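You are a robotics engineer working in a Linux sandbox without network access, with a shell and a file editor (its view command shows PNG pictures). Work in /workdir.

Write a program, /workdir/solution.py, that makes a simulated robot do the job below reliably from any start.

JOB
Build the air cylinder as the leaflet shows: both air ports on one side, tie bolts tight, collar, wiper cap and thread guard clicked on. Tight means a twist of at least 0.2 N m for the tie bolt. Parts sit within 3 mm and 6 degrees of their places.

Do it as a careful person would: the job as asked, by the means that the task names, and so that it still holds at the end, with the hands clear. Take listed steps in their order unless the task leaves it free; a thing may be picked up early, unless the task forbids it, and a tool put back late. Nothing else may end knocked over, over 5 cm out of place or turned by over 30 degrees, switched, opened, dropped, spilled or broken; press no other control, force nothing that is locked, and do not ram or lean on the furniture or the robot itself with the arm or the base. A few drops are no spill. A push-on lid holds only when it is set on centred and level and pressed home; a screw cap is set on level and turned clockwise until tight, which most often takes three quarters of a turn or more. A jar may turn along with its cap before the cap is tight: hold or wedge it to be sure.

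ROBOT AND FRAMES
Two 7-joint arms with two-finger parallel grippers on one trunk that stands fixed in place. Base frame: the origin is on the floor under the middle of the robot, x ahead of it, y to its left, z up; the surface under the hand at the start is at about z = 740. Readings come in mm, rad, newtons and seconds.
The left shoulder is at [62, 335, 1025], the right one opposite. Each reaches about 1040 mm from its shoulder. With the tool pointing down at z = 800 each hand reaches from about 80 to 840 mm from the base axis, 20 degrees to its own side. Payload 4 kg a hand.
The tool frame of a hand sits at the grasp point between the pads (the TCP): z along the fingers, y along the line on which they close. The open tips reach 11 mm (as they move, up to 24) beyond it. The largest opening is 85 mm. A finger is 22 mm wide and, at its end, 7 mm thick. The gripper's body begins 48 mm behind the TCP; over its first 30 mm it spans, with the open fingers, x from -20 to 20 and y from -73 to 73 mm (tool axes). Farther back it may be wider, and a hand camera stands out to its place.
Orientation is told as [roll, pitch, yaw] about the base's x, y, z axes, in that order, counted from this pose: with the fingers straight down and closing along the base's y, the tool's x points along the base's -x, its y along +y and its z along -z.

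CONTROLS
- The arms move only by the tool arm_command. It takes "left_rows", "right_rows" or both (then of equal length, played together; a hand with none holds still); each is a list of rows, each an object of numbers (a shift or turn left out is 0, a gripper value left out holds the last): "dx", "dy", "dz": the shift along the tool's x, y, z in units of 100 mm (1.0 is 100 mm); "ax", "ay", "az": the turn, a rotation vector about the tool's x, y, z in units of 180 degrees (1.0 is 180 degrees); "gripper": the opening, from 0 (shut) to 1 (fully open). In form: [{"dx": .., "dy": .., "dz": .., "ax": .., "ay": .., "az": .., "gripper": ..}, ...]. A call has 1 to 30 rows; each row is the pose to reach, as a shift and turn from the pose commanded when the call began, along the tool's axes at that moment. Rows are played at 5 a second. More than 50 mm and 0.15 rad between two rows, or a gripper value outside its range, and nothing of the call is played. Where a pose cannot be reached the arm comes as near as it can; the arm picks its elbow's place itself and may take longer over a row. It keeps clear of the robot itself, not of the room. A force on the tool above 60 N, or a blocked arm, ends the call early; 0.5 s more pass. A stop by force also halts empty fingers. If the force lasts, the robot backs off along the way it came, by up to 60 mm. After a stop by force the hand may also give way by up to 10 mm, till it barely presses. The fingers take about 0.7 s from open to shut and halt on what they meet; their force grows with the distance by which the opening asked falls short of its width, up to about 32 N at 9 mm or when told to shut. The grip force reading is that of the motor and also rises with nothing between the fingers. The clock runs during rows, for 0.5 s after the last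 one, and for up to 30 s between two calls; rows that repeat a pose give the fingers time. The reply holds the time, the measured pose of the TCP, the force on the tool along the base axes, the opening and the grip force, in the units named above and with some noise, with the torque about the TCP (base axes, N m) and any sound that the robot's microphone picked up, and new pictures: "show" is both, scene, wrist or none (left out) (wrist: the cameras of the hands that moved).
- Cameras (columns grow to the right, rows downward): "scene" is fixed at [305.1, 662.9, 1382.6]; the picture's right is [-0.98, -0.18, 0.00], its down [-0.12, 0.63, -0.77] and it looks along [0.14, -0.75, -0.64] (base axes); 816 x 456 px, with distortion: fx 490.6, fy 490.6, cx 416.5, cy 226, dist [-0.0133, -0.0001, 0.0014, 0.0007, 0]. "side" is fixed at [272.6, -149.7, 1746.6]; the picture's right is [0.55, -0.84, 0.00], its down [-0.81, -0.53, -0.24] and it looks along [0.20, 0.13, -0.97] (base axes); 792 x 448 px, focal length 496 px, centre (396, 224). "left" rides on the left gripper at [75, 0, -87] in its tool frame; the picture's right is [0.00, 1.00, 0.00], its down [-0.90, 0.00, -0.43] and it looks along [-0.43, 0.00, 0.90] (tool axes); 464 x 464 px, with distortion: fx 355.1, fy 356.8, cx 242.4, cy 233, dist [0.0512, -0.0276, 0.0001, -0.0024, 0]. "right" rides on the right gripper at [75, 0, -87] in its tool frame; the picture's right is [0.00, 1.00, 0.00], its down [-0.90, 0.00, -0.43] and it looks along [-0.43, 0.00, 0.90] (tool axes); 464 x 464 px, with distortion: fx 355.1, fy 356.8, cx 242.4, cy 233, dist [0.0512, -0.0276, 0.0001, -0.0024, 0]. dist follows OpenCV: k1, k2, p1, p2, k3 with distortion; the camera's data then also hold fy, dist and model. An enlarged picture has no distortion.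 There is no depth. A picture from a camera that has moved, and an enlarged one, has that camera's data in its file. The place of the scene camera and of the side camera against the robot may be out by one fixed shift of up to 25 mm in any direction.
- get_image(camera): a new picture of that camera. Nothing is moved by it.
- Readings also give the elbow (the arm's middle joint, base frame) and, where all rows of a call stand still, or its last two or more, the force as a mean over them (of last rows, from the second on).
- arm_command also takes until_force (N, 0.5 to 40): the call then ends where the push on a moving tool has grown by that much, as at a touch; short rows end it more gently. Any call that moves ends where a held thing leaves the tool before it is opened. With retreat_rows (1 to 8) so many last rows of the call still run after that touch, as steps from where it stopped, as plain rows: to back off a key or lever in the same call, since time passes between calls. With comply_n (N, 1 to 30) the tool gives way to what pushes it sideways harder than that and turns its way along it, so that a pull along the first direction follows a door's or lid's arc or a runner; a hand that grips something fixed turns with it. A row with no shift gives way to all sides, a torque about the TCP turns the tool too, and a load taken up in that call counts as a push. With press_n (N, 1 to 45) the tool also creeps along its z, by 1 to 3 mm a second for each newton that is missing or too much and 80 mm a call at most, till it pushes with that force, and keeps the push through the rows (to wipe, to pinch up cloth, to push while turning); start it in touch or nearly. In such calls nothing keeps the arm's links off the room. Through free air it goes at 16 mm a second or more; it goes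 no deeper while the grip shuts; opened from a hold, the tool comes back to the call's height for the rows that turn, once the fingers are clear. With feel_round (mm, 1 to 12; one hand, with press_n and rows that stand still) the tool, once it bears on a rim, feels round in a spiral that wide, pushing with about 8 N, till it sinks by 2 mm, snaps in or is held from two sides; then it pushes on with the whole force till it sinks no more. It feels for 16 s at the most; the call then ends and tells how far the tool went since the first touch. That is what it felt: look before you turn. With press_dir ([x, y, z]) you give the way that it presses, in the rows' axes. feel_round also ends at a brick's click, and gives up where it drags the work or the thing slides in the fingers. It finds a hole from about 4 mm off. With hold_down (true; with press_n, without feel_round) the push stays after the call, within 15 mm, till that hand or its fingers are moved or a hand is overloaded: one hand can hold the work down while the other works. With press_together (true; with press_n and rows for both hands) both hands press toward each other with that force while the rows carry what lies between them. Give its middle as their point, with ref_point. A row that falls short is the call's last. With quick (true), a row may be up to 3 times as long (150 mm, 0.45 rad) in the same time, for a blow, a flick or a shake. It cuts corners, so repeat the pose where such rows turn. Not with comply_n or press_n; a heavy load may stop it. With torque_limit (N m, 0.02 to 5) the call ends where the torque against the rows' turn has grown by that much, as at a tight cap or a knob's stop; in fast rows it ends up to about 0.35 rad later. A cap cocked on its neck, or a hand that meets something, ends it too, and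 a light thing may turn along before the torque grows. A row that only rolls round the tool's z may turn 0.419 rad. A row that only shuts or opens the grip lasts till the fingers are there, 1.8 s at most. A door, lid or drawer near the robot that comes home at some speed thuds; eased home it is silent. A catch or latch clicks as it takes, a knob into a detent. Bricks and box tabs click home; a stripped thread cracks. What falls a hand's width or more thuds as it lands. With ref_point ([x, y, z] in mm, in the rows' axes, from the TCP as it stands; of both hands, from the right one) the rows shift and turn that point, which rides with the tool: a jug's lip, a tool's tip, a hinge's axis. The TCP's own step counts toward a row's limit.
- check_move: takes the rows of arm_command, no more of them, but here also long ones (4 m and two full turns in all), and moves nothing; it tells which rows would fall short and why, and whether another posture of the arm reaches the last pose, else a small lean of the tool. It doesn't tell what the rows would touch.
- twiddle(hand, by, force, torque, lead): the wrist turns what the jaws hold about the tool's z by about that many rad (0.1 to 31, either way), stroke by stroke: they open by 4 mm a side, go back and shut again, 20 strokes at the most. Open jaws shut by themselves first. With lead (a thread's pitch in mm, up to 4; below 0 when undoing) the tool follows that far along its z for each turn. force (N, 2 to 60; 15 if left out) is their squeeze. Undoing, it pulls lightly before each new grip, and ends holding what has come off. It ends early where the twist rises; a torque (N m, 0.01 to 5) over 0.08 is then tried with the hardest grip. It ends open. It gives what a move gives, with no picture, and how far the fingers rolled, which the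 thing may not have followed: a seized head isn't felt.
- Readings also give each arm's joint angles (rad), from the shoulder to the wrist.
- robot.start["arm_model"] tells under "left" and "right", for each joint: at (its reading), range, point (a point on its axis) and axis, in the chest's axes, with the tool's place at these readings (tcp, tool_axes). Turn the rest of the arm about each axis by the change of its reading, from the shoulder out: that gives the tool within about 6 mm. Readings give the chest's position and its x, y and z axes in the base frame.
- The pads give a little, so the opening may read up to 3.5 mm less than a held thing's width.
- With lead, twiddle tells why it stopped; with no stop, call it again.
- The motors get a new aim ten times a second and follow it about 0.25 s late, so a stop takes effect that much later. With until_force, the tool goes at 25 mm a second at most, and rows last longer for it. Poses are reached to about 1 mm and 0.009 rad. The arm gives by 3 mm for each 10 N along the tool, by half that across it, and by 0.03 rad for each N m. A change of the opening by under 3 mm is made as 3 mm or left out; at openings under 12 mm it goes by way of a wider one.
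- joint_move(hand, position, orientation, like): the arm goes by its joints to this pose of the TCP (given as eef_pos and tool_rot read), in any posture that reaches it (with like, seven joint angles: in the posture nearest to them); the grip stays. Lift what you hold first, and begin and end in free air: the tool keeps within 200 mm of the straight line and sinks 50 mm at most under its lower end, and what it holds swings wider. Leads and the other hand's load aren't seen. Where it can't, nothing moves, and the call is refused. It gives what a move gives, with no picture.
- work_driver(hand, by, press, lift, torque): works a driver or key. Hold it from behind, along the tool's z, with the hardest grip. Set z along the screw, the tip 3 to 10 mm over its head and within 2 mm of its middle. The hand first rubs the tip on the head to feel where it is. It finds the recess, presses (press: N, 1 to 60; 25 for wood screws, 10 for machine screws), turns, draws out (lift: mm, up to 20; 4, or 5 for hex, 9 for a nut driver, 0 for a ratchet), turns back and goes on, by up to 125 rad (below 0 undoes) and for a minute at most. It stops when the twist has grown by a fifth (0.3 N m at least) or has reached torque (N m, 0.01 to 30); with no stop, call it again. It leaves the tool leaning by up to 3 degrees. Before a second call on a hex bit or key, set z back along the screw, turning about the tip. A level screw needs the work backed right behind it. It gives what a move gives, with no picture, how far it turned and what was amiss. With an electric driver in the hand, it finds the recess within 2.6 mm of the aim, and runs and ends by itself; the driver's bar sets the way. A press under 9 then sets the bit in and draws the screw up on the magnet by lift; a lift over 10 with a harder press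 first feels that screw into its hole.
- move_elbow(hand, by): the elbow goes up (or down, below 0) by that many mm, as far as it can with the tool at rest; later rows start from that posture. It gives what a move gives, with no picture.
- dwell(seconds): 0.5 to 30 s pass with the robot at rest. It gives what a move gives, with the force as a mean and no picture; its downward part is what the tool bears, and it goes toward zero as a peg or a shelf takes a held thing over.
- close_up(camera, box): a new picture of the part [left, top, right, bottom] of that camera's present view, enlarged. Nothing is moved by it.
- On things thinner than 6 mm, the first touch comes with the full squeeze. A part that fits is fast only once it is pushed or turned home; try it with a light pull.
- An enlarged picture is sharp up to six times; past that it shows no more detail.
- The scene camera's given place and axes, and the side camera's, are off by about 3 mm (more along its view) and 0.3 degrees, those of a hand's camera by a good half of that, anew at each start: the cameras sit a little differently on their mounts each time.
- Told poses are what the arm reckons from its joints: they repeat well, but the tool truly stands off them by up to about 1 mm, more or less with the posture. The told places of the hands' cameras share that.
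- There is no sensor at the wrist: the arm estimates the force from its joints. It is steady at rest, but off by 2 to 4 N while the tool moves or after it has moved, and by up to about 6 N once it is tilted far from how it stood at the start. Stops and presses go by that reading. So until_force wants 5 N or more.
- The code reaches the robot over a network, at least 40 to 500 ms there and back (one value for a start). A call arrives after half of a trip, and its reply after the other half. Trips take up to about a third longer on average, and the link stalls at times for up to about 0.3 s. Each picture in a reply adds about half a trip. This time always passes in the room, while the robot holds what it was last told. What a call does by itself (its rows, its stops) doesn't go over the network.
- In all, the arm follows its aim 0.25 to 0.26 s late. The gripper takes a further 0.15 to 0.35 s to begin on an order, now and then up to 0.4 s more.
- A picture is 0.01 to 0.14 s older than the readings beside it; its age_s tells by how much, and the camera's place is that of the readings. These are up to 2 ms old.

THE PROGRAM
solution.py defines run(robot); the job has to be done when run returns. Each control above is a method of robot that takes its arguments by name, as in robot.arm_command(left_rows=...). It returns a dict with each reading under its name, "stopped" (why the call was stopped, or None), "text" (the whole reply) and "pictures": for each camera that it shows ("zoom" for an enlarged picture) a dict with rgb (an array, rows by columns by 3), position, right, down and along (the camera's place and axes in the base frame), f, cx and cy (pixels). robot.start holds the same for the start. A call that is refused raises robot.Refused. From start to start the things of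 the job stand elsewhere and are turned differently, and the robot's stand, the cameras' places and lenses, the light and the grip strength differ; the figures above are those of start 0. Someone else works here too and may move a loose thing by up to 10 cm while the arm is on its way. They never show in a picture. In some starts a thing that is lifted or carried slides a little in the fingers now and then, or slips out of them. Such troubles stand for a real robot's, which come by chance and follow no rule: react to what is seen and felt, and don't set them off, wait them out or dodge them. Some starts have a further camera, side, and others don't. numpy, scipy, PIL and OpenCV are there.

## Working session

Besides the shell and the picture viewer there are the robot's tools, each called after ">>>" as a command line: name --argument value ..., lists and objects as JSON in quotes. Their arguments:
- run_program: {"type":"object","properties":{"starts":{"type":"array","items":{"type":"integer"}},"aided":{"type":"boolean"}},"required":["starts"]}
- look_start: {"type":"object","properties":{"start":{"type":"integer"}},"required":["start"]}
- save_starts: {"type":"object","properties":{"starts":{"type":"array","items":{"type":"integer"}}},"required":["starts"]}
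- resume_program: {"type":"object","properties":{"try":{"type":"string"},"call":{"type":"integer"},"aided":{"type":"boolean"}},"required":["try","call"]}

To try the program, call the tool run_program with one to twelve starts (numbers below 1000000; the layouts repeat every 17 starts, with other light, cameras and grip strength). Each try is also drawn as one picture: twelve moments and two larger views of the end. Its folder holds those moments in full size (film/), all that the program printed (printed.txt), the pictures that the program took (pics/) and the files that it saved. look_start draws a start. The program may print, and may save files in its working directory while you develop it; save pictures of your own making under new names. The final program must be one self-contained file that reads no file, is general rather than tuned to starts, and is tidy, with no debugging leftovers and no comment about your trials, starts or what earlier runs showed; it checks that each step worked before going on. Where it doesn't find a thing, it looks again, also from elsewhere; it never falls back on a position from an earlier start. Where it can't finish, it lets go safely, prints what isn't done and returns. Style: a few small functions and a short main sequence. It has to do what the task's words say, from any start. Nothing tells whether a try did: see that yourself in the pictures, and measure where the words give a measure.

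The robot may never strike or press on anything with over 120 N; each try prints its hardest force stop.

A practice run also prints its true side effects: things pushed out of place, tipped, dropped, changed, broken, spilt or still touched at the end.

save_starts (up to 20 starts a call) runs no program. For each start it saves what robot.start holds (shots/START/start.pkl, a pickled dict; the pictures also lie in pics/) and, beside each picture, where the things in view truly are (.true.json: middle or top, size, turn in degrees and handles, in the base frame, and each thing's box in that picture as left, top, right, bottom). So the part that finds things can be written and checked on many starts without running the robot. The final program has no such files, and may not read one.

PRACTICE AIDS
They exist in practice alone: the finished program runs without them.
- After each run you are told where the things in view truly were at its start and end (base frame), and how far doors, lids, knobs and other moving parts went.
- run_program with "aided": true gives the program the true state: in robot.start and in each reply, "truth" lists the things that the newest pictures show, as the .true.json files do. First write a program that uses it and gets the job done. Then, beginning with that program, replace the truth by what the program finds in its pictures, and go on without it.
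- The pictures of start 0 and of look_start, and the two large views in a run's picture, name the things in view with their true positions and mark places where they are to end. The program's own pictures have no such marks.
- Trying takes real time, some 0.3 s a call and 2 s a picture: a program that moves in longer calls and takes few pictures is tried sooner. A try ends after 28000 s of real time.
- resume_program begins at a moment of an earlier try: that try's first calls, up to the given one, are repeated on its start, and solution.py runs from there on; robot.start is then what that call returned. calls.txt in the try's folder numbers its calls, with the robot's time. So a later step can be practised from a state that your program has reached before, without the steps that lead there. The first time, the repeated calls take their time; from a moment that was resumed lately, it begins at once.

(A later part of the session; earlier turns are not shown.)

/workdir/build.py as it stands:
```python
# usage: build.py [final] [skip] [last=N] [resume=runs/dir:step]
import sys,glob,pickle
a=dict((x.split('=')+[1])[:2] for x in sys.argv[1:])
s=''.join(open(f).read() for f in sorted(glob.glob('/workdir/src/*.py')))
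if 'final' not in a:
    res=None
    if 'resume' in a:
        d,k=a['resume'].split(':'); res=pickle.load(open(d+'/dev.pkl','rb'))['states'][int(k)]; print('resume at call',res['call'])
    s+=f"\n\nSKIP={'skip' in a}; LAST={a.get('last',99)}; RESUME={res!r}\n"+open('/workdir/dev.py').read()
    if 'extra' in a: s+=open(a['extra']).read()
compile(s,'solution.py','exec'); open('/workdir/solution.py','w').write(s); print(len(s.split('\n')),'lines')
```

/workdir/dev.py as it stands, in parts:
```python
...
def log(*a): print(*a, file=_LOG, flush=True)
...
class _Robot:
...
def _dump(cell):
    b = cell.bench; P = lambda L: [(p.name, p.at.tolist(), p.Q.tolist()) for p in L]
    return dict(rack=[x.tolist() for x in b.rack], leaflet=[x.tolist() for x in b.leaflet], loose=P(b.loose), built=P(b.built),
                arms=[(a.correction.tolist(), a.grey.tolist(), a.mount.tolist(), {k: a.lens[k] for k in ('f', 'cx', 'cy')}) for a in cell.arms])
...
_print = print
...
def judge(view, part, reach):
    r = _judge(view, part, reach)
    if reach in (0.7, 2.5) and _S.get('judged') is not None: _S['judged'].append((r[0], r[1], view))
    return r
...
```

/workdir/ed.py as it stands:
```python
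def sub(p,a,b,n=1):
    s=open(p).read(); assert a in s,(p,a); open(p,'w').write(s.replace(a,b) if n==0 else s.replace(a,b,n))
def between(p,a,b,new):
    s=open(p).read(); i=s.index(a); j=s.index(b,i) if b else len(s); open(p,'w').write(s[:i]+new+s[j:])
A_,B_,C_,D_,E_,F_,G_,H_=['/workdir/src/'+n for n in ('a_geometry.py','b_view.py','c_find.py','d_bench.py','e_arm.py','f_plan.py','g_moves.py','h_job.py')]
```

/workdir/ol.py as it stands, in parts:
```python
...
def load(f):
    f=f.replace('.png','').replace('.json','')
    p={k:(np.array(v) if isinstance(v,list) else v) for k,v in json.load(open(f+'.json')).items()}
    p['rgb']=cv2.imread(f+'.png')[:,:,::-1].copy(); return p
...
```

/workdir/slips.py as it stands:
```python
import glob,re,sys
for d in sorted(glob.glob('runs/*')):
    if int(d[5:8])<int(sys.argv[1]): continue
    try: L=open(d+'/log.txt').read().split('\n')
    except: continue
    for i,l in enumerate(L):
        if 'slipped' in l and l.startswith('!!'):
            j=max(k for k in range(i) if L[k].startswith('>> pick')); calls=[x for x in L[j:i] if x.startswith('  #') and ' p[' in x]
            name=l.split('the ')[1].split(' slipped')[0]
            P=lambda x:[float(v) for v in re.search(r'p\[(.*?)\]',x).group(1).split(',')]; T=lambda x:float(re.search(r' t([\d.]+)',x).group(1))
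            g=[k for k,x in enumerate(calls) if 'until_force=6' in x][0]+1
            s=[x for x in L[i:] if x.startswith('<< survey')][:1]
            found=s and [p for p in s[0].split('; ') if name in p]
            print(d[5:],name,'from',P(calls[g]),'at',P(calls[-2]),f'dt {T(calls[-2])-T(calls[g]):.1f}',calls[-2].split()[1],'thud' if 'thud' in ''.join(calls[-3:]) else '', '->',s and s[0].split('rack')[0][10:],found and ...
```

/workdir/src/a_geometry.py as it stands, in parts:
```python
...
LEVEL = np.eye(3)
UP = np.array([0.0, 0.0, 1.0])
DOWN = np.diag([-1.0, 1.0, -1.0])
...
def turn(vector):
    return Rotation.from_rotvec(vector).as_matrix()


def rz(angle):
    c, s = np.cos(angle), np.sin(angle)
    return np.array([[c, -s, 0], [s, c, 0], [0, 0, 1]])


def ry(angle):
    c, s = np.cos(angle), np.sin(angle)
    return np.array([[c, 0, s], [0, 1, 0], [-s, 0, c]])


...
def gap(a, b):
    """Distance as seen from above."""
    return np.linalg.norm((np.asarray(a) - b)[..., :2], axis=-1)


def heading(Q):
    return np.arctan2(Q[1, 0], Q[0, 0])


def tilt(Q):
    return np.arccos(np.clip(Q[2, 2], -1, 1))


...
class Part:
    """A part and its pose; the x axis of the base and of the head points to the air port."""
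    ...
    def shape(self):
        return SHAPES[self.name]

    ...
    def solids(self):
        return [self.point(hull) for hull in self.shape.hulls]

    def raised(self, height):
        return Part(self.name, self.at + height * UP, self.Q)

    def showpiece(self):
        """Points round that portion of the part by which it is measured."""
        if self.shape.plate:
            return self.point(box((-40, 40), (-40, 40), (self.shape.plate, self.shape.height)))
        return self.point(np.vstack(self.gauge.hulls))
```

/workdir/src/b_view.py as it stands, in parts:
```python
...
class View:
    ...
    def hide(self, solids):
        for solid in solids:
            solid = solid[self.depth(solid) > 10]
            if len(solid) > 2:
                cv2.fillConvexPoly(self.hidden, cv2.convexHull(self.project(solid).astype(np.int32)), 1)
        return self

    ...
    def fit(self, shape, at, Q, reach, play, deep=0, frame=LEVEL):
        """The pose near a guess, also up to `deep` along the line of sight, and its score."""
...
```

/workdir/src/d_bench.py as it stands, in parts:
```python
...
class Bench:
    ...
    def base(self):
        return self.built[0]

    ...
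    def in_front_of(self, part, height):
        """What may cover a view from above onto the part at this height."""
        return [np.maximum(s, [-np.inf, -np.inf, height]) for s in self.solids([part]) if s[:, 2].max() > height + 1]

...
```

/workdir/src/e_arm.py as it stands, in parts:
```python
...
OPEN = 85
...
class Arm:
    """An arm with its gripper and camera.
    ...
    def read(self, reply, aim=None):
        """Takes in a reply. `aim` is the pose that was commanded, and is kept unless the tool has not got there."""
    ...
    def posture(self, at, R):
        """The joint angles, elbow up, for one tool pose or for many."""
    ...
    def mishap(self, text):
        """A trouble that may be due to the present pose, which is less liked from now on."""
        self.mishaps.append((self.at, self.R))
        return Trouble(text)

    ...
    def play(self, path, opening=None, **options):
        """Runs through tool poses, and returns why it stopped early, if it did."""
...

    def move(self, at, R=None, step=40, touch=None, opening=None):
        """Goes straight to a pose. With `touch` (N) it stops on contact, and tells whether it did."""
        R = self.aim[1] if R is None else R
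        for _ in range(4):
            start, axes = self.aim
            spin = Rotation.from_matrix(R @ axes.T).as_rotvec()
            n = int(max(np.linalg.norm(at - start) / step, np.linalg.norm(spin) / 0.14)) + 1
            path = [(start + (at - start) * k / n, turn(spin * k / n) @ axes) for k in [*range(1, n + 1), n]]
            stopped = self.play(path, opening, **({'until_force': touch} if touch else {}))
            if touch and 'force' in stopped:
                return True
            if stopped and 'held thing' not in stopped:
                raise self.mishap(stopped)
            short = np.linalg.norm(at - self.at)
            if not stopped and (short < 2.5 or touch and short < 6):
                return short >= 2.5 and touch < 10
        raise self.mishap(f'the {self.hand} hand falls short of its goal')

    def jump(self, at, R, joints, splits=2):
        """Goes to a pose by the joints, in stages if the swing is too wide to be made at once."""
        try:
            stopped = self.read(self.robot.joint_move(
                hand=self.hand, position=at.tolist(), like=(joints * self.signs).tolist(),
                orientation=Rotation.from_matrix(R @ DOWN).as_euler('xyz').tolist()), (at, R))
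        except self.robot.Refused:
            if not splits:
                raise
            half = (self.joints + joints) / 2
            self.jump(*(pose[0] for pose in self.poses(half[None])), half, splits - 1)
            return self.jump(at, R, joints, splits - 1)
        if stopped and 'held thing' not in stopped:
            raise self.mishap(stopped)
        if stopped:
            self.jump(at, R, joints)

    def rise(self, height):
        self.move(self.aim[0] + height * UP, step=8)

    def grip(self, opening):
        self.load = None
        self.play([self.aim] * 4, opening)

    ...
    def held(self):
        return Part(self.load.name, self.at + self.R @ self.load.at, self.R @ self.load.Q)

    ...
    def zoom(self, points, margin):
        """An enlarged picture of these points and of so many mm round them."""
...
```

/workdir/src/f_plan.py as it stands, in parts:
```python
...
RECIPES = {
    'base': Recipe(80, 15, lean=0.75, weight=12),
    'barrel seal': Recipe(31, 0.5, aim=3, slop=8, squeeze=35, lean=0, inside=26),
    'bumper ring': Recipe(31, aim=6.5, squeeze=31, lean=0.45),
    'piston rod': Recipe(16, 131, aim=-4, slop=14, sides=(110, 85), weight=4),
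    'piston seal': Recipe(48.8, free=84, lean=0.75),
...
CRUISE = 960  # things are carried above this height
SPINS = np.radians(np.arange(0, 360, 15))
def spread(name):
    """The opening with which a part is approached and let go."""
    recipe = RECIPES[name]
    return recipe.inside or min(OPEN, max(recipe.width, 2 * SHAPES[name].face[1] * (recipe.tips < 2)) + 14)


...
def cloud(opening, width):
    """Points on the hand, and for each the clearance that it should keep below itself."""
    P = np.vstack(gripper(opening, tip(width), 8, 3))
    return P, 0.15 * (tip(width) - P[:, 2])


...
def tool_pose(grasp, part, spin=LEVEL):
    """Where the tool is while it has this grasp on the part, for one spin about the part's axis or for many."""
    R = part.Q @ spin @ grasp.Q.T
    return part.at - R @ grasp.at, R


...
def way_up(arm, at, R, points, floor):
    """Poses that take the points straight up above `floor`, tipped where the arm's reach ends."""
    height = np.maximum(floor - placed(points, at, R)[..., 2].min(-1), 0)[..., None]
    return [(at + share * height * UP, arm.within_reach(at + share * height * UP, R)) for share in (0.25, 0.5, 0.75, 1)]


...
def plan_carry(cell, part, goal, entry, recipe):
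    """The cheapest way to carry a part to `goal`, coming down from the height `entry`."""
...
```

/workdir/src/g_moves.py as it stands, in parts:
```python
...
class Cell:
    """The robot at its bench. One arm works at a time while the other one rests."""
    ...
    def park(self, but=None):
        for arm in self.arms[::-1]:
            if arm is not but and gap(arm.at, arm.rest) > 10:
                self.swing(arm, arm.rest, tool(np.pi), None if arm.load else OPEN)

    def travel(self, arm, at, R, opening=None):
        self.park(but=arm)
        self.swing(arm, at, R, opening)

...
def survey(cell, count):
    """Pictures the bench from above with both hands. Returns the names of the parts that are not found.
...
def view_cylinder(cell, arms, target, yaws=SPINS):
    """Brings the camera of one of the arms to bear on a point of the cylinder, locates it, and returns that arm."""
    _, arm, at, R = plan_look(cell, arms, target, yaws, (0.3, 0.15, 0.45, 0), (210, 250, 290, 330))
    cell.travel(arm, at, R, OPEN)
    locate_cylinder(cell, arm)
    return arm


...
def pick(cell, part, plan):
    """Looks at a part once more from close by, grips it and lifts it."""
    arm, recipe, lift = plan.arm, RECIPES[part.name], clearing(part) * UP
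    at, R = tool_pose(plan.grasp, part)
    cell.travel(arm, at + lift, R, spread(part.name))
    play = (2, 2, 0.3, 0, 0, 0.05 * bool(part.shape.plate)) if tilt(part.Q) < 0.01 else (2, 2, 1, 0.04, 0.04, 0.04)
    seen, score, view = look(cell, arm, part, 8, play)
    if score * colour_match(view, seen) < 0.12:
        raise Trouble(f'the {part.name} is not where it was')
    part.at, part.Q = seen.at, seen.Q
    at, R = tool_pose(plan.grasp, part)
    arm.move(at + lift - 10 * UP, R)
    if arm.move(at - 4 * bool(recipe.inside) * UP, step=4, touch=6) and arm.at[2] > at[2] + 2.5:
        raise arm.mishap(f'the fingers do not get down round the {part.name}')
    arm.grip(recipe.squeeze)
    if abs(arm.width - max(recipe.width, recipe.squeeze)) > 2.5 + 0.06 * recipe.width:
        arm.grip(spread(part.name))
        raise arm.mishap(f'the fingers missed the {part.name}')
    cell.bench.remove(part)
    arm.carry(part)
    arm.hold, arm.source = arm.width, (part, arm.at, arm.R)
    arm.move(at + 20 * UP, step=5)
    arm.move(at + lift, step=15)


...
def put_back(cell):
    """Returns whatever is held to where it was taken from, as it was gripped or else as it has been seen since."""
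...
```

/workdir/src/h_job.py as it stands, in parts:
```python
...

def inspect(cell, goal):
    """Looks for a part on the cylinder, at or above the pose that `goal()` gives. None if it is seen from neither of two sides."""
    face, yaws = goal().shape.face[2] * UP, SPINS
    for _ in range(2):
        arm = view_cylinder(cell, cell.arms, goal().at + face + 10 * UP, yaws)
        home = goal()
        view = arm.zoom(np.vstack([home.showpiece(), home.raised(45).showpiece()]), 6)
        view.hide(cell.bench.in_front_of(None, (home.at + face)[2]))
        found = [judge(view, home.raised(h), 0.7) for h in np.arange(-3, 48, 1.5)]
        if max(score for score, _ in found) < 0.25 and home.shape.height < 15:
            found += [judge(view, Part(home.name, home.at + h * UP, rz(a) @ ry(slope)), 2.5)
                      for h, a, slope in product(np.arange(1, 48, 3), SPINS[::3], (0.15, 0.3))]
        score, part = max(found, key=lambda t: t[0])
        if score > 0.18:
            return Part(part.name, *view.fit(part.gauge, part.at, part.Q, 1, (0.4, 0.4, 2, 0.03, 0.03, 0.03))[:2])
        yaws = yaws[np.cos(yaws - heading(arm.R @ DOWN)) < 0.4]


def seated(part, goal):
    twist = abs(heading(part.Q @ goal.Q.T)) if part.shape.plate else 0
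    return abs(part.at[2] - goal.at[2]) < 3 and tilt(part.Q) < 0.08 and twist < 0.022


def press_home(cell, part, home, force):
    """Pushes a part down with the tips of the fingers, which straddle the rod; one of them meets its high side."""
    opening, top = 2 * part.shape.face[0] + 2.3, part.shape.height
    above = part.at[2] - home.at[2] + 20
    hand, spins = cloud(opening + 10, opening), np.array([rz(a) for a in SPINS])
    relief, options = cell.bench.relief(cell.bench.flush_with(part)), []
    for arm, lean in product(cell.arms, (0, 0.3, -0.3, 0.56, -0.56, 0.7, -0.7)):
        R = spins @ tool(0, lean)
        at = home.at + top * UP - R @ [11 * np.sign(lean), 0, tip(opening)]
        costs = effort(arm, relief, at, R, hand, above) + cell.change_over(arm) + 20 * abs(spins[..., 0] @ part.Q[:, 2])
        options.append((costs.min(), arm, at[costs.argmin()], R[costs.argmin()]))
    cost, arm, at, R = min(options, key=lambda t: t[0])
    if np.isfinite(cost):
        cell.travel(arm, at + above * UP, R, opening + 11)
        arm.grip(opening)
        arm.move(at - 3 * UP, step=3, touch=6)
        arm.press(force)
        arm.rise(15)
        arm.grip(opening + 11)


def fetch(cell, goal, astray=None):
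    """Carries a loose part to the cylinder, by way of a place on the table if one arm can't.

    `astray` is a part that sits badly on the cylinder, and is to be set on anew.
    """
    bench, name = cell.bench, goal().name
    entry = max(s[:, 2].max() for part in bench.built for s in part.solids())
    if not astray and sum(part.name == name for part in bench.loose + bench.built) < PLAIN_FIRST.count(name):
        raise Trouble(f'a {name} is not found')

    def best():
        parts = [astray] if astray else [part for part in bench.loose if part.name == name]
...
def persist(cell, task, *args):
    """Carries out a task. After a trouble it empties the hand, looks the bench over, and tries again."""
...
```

View /workdir/m1.png

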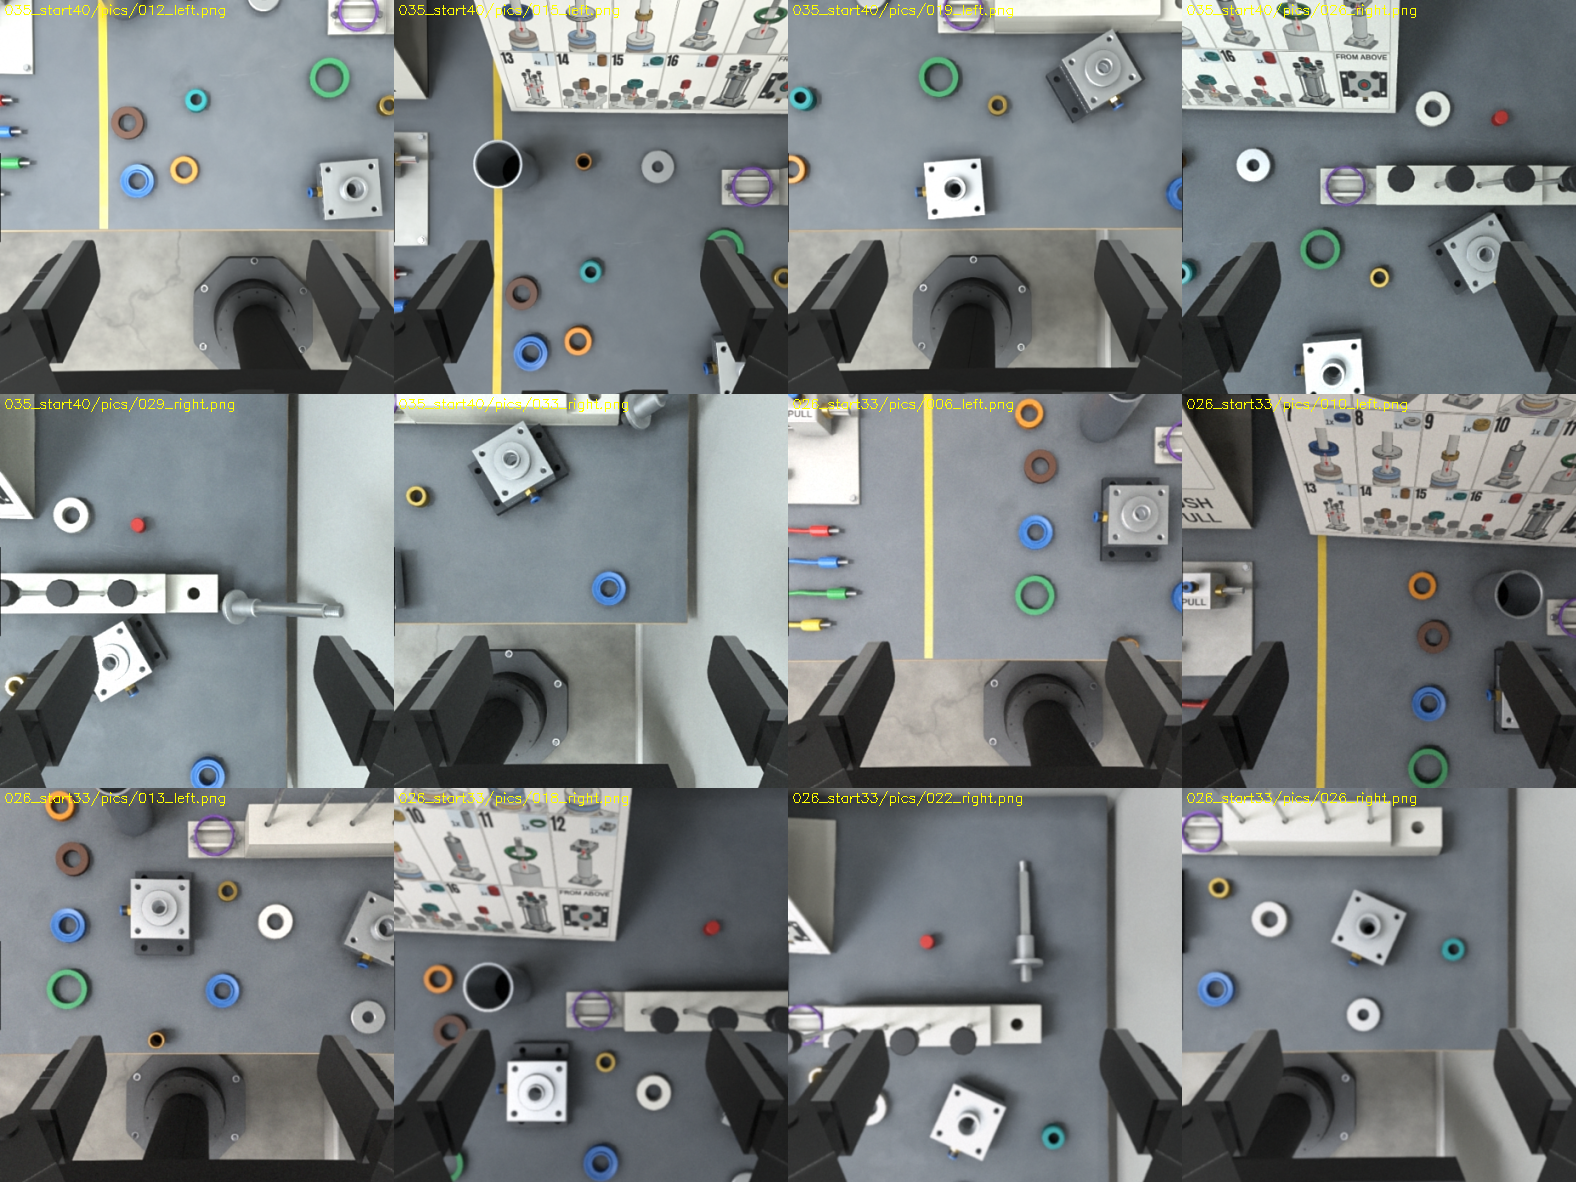

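```bash
cd /workdir; python3 slips.py 27 | cut -c1-230; cat t13.py
```

```text
027_start34 barrel seal from [551.6, -16.8, 778.9] at [551.6, -16.8, 778.9] dt 0.0 arm_c  -> missing ['barrel seal']  740.] base [448. 131. 740.] 0.00
032_start35 guide ring from [445.0, -113.5, 765.2] at [373.8, -179.6, 957.8] dt 10.6 joint thud -> missing []  de ring [ 375. -187.  740.] 0.00
032_start35 magnet ring from [432.2, 180.1, 765.2] at [432.5, 180.0, 785.1] dt 1.7 arm_c  -> missing []  agnet ring [426. 170. 740.] 0.00
032_start35 stepped seal from [585.6, 155.8, 767.9] at [450.1, 56.1, 986.5] dt 24.4 arm_c thud -> missing ['stepped seal']  740.] base [450.  55. 740.] 0.00
033_start35 magnet ring from [350.4, 183.4, 765.1] at [350.2, 183.9, 910.4] dt 4.8 arm_c  -> missing []  agnet ring [343. 179. 740.] 0.00
033_start35 magnet ring from [350.0, 183.8, 764.9] at [348.1, 184.0, 933.2] dt 15.2 arm_c thud -> [] []
035_start39 head from [849.1, -357.5, 794.0] at [849.6, -357.7, 813.9] dt 2.0 arm_c  -> missing []  head [ 854. -356.  740.] 0.00
035_start39 head from [849.5, -358.0, 794.2] at [824.6, -256.4, 1016.1] dt 7.6 joint thud -> missing []  head [ 831. -263.  740.] 0.00
035_start40 base from [622.8, -230.5, 769.6] at [622.8, -231.2, 961.3] dt 6.5 arm_c thud -> missing []   ] base [ 622. -231.  740.] 0.00
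035_start40 base from [622.2, -229.6, 769.2] at [623.3, -230.8, 790.8] dt 2.0 arm_c  -> missing []   ] base [ 622. -230.  740.] 0.00
035_start40 barrel from [738.3, 298.6, 844.3] at [718.9, 267.1, 1070.1] dt 11.3 joint thud -> [] []
036_start45 magnet ring from [439.6, 284.7, 765.8] at [439.3, 284.5, 785.7] dt 2.1 arm_c  -> missing []  agnet ring [443. 291. 740.] 0.00
037_start59 thread guard from [473.4, -466.0, 770.2] at [441.3, -78.1, 990.3] dt 8.3 joint thud -> missing []  read guard [648. -13. 740.] 0.00
# re-run a survey of a logged run: t13.py 035_38:k ...   (k-th survey, negative from the end)
from ol import *
import pickle,sys
G=src(); globals().update(G)
def surveys_of(d):
    L=open(d+'/log.txt').read().split('\n')
    fs=sorted([f for f in glob.glob(d+'/pics/*.png') if ('left' in f or 'right' in f) and '/000_' not in f],key=lambda f:int(f.split('/')[-1].split('_')[0]))
    n=sum('get_image' in l and 'scene' not in l for l in L); fs=fs[len(fs)-n:]; out=[]; k=0; step=0; cur=[]
    for l in L:
        if l.startswith('===='): step=int(l.split()[2])
        if l.startswith('>> survey'): cur=[]
        if 'get_image' in l and 'scene' not in l:
            cur.append((fs[k],l.split()[2])); k+=1
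            if len(cur)==6: out.append((step,int(l.split()[0][1:]),cur))
    return out
def hand(p):
    R=np.array([p['right'],p['down'],p['along']]).T@OPTICS; at=p['position']-R@CAMERA
    return [at+s@R.T for s in gripper(85,tip(85)+1)[:11]]
def state(d,step):
    b=Bench(); corr={'left':np.zeros(6),'right':np.zeros(6)}
    if step and os.path.exists(d+'/dev.pkl'):
        st=pickle.load(open(d+'/dev.pkl','rb'))['states'][step]; P=lambda L:[Part(n,np.array(a),np.array(Q)) for n,a,Q in L]
        b.rack,b.leaflet=[tuple(map(np.array,st[k])) for k in('rack','leaflet')]; b.loose,b.built=P(st['loose']),P(st['built'])
        corr={h:np.array(a[0]) for h,a in zip(('left','right'),st['arms'])}
    return b,corr
def one(spec):
    a=spec.split(':'); d=glob.glob('runs/'+a[0].replace('_','_*')+'*')[0]; step,call,cur=surveys_of(d)[int(a[1])]
    b,corr=state(d,step); views=[View(p,corr[h]).hide_hand(hand(p)) for p,h in ((load(f),h) for f,h in cur)]
    t0=time.time(); fc=G['fallen_candidates']; notes=[]
    def spy(views,name):
        r=fc(views,name); notes.append((name,sorted([round(s,2) for s,_ in r])[::-1][:5])); return r
    G['fallen_candidates']=spy
    miss=b.update(views,int(a[2]) if a[2:] else 0); G['fallen_candidates']=fc
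    odd=[p for p in b.loose if tilt(p.Q)>0.1]
    print(spec,'step',step,'call',call,f'{time.time()-t0:.0f}s missing',miss,'racked',sum(p.gauge is KNOB for p in b.loose),[(p.name,p.at.round(),round(tilt(p.Q),2)) for p in odd],notes,flush=True)
    for v in views: v.hidden[:]=0
    ims=[draw(v,[(p.shape,p.at,p.Q,(0,255,0)) for p in odd],1.0) for v in views]
    if len(sys.argv)==2: return ims,[spec]*6
    ks=np.argsort([-sum(v.in_sight(p) for p in odd) for v in views])[:2]
    return [ims[k] for k in ks],[spec]*2
if __name__=='__main__':
    from multiprocessing import Pool
    R=Pool(2).map(one,sys.argv[1:],1); ims=sum([r[0] for r in R],[])
    montage(ims,'m1.png',3 if len(ims)<=6 else 4,1.0 if len(ims)<=6 else 0.85,sum([r[1] for r in R],[]))
```

```bash
cd /workdir; cat x2.py | head -30; cat > e1.py <<'E'
from ed import *
# 1: narrower approach for rings held by their bore
sub(G_,"""    cell.travel(arm, at + lift, R, spread(part.name))
    play""","""    cell.travel(arm, at + lift, R, spread(part.name) - 4 * bool(recipe.inside))
    play""")
# 2: refused joint moves
between(E_,"    def jump(","    def rise(",'''    def jump(self, at, R, joints, splits=2):
        """Goes to a pose by the joints; in stages, and at last in straight steps, if the swing is refused."""
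        try:
            stopped = self.read(self.robot.joint_move(
                hand=self.hand, position=at.tolist(), like=(joints * self.signs).tolist(),
                orientation=Rotation.from_matrix(R @ DOWN).as_euler('xyz').tolist()), (at, R))
        except self.robot.Refused:
            way = np.linspace(self.joints, joints, 5)[1:]
            poses = list(zip(*self.poses(way)))
            if splits:
                self.jump(*poses[1], way[1], splits - 1)
                return self.jump(at, R, joints, splits - 1)
            for pose in poses[:-1] + [(at, R)]:
                self.move(*pose)
            return
        if stopped and 'held thing' not in stopped:
            raise self.mishap(stopped)
        if stopped:
            self.jump(at, R, joints)

''')
# 4: false force stops
between(E_,"    def move(","    def jump(",'''    def move(self, at, R=None, step=40, touch=None, opening=None):
        """Goes straight to a pose. With `touch` (N) it stops on contact, and tells whether it did.

        The force reading wanders, so a contact far from the goal counts only when it is met twice.
        """
        R, met = self.aim[1] if R is None else R, np.inf
        for _ in range(5):
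            start, axes = self.aim
            spin = Rotation.from_matrix(R @ axes.T).as_rotvec()
            n = int(max(np.linalg.norm(at - start) / step, np.linalg.norm(spin) / 0.14)) + 1
            path = [(start + (at - start) * k / n, turn(spin * k / n) @ axes) for k in [*range(1, n + 1), n]]
            stopped = self.play(path, opening, **({'until_force': touch} if touch else {}))
            short = np.linalg.norm(at - self.at)
            if touch and 'force' in stopped:
                if short < 9 or short > met - 4:
                    return True
                met = short
            elif stopped and 'held thing' not in stopped:
                raise self.mishap(stopped)
            elif not stopped and (short < 2.5 or touch and short < 6):
                return short >= 2.5 and touch < 10
        raise self.mishap(f'the {self.hand} hand falls short of its goal')

''')
# 3: verdict on the seat
between(H_,"def inspect(","def press_home(",'''def seated(part, goal):
    twist = abs(heading(part.Q @ goal.Q.T)) if part.shape.plate else 0
    return abs(part.at[2] - goal.at[2]) < 3 and gap(part.at, goal.at) < 5 and tilt(part.Q) < 0.08 and twist < 0.022


def over_seat(view, home):
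    """The pose at or above its seat in which the view shows a part best, and the score. A short part may hang askew."""
    def settle(guesses, reach):
        part = max((judge(view, guess, reach) for guess in guesses), key=lambda t: t[0])[1]
        at, Q, _ = view.fit(part.gauge, part.at, part.Q, 1, (0.4, 0.4, 2, 0.03, 0.03, 0.03))
        sunk = home.at[2] - at[2] + part.shape.radius * tilt(Q)
        score, part = judge(view, Part(home.name, at, Q), 0)
        return score * (sunk < 2.5 or tilt(Q) < 0.08), part

    found = [settle([home.raised(h) for h in np.arange(-3, 48, 1.5)], 0.7)]
    if found[0][0] < 0.25 and home.shape.height < 20:
        found.append(settle([Part(home.name, home.at + (h + slope * home.shape.radius) * UP, rz(a) @ ry(slope))
                             for h, a, slope in product(np.arange(0, 44, 3), SPINS[::3], (0.15, 0.3))], 2.5))
    return max(found, key=lambda t: t[0])


def inspect(cell, goal):
    """Looks for a part on the cylinder, from a second side unless it is seen in the pose that `goal()` gives."""
    face, yaws, found = goal().shape.face[2] * UP, SPINS, [(0.15, None)]
    for _ in range(2):
        arm = view_cylinder(cell, cell.arms, goal().at + face + 10 * UP, yaws)
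        home = goal()
        view = arm.zoom(np.vstack([home.showpiece(), home.raised(45).showpiece()]), 6)
        score, part = over_seat(view.hide(cell.bench.in_front_of(None, (home.at + face)[2])), home)
        found.append((score * (1.3 if seated(part, home) else 1), part))
        if score > 0.18 and seated(part, home):
            break
        yaws = yaws[np.cos(yaws - heading(arm.R @ DOWN)) < 0.4]
    return max(found, key=lambda t: t[0])[1]


''')
sub(H_,"[(0.15, None)]","[(0.18, None)]")
E
python3 e1.py; cat > x3.py <<'E'

# experiment: drop parts and survey
import json as _json
def run(robot):
    _S['t0'] = _time.time(); r = _Robot(robot); cell = Cell(r)
    rng = np.random.default_rng(int(robot.start['left_eef_pos'][0] * 10)); truths = []
    _pic = Arm.picture
    try:
        persist(cell, get_ready)
        rounds = [['thread guard', 'tie bolt', 'collar'], ['guide bush', 'tie bolt', 'wiper cap'], ['barrel', 'stepped seal', 'piston seal'], ['piston rod', 'piston disc', 'bumper ring']]
        for names in rounds:
            for name in names:
                try:
                    parts = [p for p in cell.bench.loose if p.name == name and tilt(p.Q) < 0.1]
                    if not parts: continue
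                    part = parts[0]; base = cell.bench.base
                    goal = Part(name, base.at + 140 * UP, LEVEL)
                    plan = plan_carry(cell, part, goal, 940, RECIPES[name])
                    if plan.arm is None: continue
                    source = part.at.copy(); pick(cell, part, plan); arm = plan.arm
                    at, R = tool_pose(arm.load, goal.raised(72), plan.spin)
                    arm.move(*way_up(arm, *arm.aim, np.vstack([cloud(OPEN, 0)[0][::3], *arm.load.solids()]), CRUISE)[-1])
                    k = rng.uniform(0.1, 0.9); j = arm.joints + k * (arm.posture(at, R) - arm.joints)
                    p, Q = (x[0] for x in arm.poses(j[None]))
                    arm.jump(p, Q, j); log('DROP', name, arm.held().at); arm.grip(spread(name))
                    if RECIPES[name].inside: arm.grip(13)
                except cell.faults as f:
                    log('!!', f); put_back(cell)
            _S['step'] += 1; log(f"==== step {_S['step']} drop")
            _S.setdefault('states', {})[_S['step']] = dict(_dump(cell), step=_S['step'], call=_S['calls'])
            fc = globals()['fallen_candidates']; globals()['fallen_candidates'] = lambda v, n: []
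            survey(cell, 0)
        cell.park()
    except Exception:
        log(_tb.format_exc()); _print(_tb.format_exc()[-500:])
    _pickle.dump({k: _S.get(k) for k in ('fits', 'states', 'errs', 'replies')}, open('dev.pkl', 'wb'))
E
python3 build.py extra=x3.py
```

```text
_put0 = put
def put(cell, plan, goal, entry, recipe):
    _S['plan'] = plan; _S['load'] = plan.arm.load
    return _put0(cell, plan, goal, entry, recipe)
def mount(cell, again, name, height, corner=None):
    def goal(): return seat(cell.bench, name, height, corner)
    fetch(cell, goal)
    plan = _S['plan']; arm = plan.arm; load = _S['load']; res = []
    def pose(h): return tool_pose(load, goal().raised(h - height), plan.spin)
    def zz():
        r = cell.robot.get_image(camera='scene'); b = cell.bench.base.at
        return [round(t.get('middle', t.get('centre'))[2] - 740) for t in (r['truth']['things'] if isinstance(r['truth'], dict) else r['truth']) if t['name'] == name and gap(t.get('middle', t.get('centre')), b) < 15]
    R = pose(0)[1]; ey = R[:, 1]; ex = np.cross(ey, UP)
    for kind, a, b in VARIANTS:
        log('-- variant', kind, a, b)
        arm.move(pose(height + 0.3)[0], R, step=5, opening=62, touch=8); arm.grip(0); w = arm.width
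        arm.move(pose(95)[0], step=6); off = a * ex + b * ey
        arm.move(pose(95)[0] + off); arm.move(pose(80)[0] + off, step=2, touch=5)
        z1 = arm.at[2] - pose(0)[0][2]; z2 = z1
        if kind == 'F' and z1 > 84:
            arm.play([arm.aim] * 3, press_n=8, press_dir=(-UP @ arm.R).tolist(), feel_round=3); z2 = arm.at[2] - pose(0)[0][2]
            log(_S['replies'][_S['calls']][1]['text'][-300:])
        arm.grip(62); z = zz(); res.append(f'{kind}({a},{b}) w{w} touch{z1:.1f}>{z2:.1f} z{z}')
        if z and z[0] > height + 9:
            arm.rise(25); part = inspect(cell, goal); res[-1] += f' seen {part and ((part.at - goal().at).round(1), round(np.degrees(tilt(part.Q))))}'
            if part: press_home(cell, part, goal()); z = zz(); res[-1] += f' pressed z{z}'
            if not z or z[0] > height + 9: break
            cell.travel(arm, pose(150)[0], R, 62)
1691 lines
```

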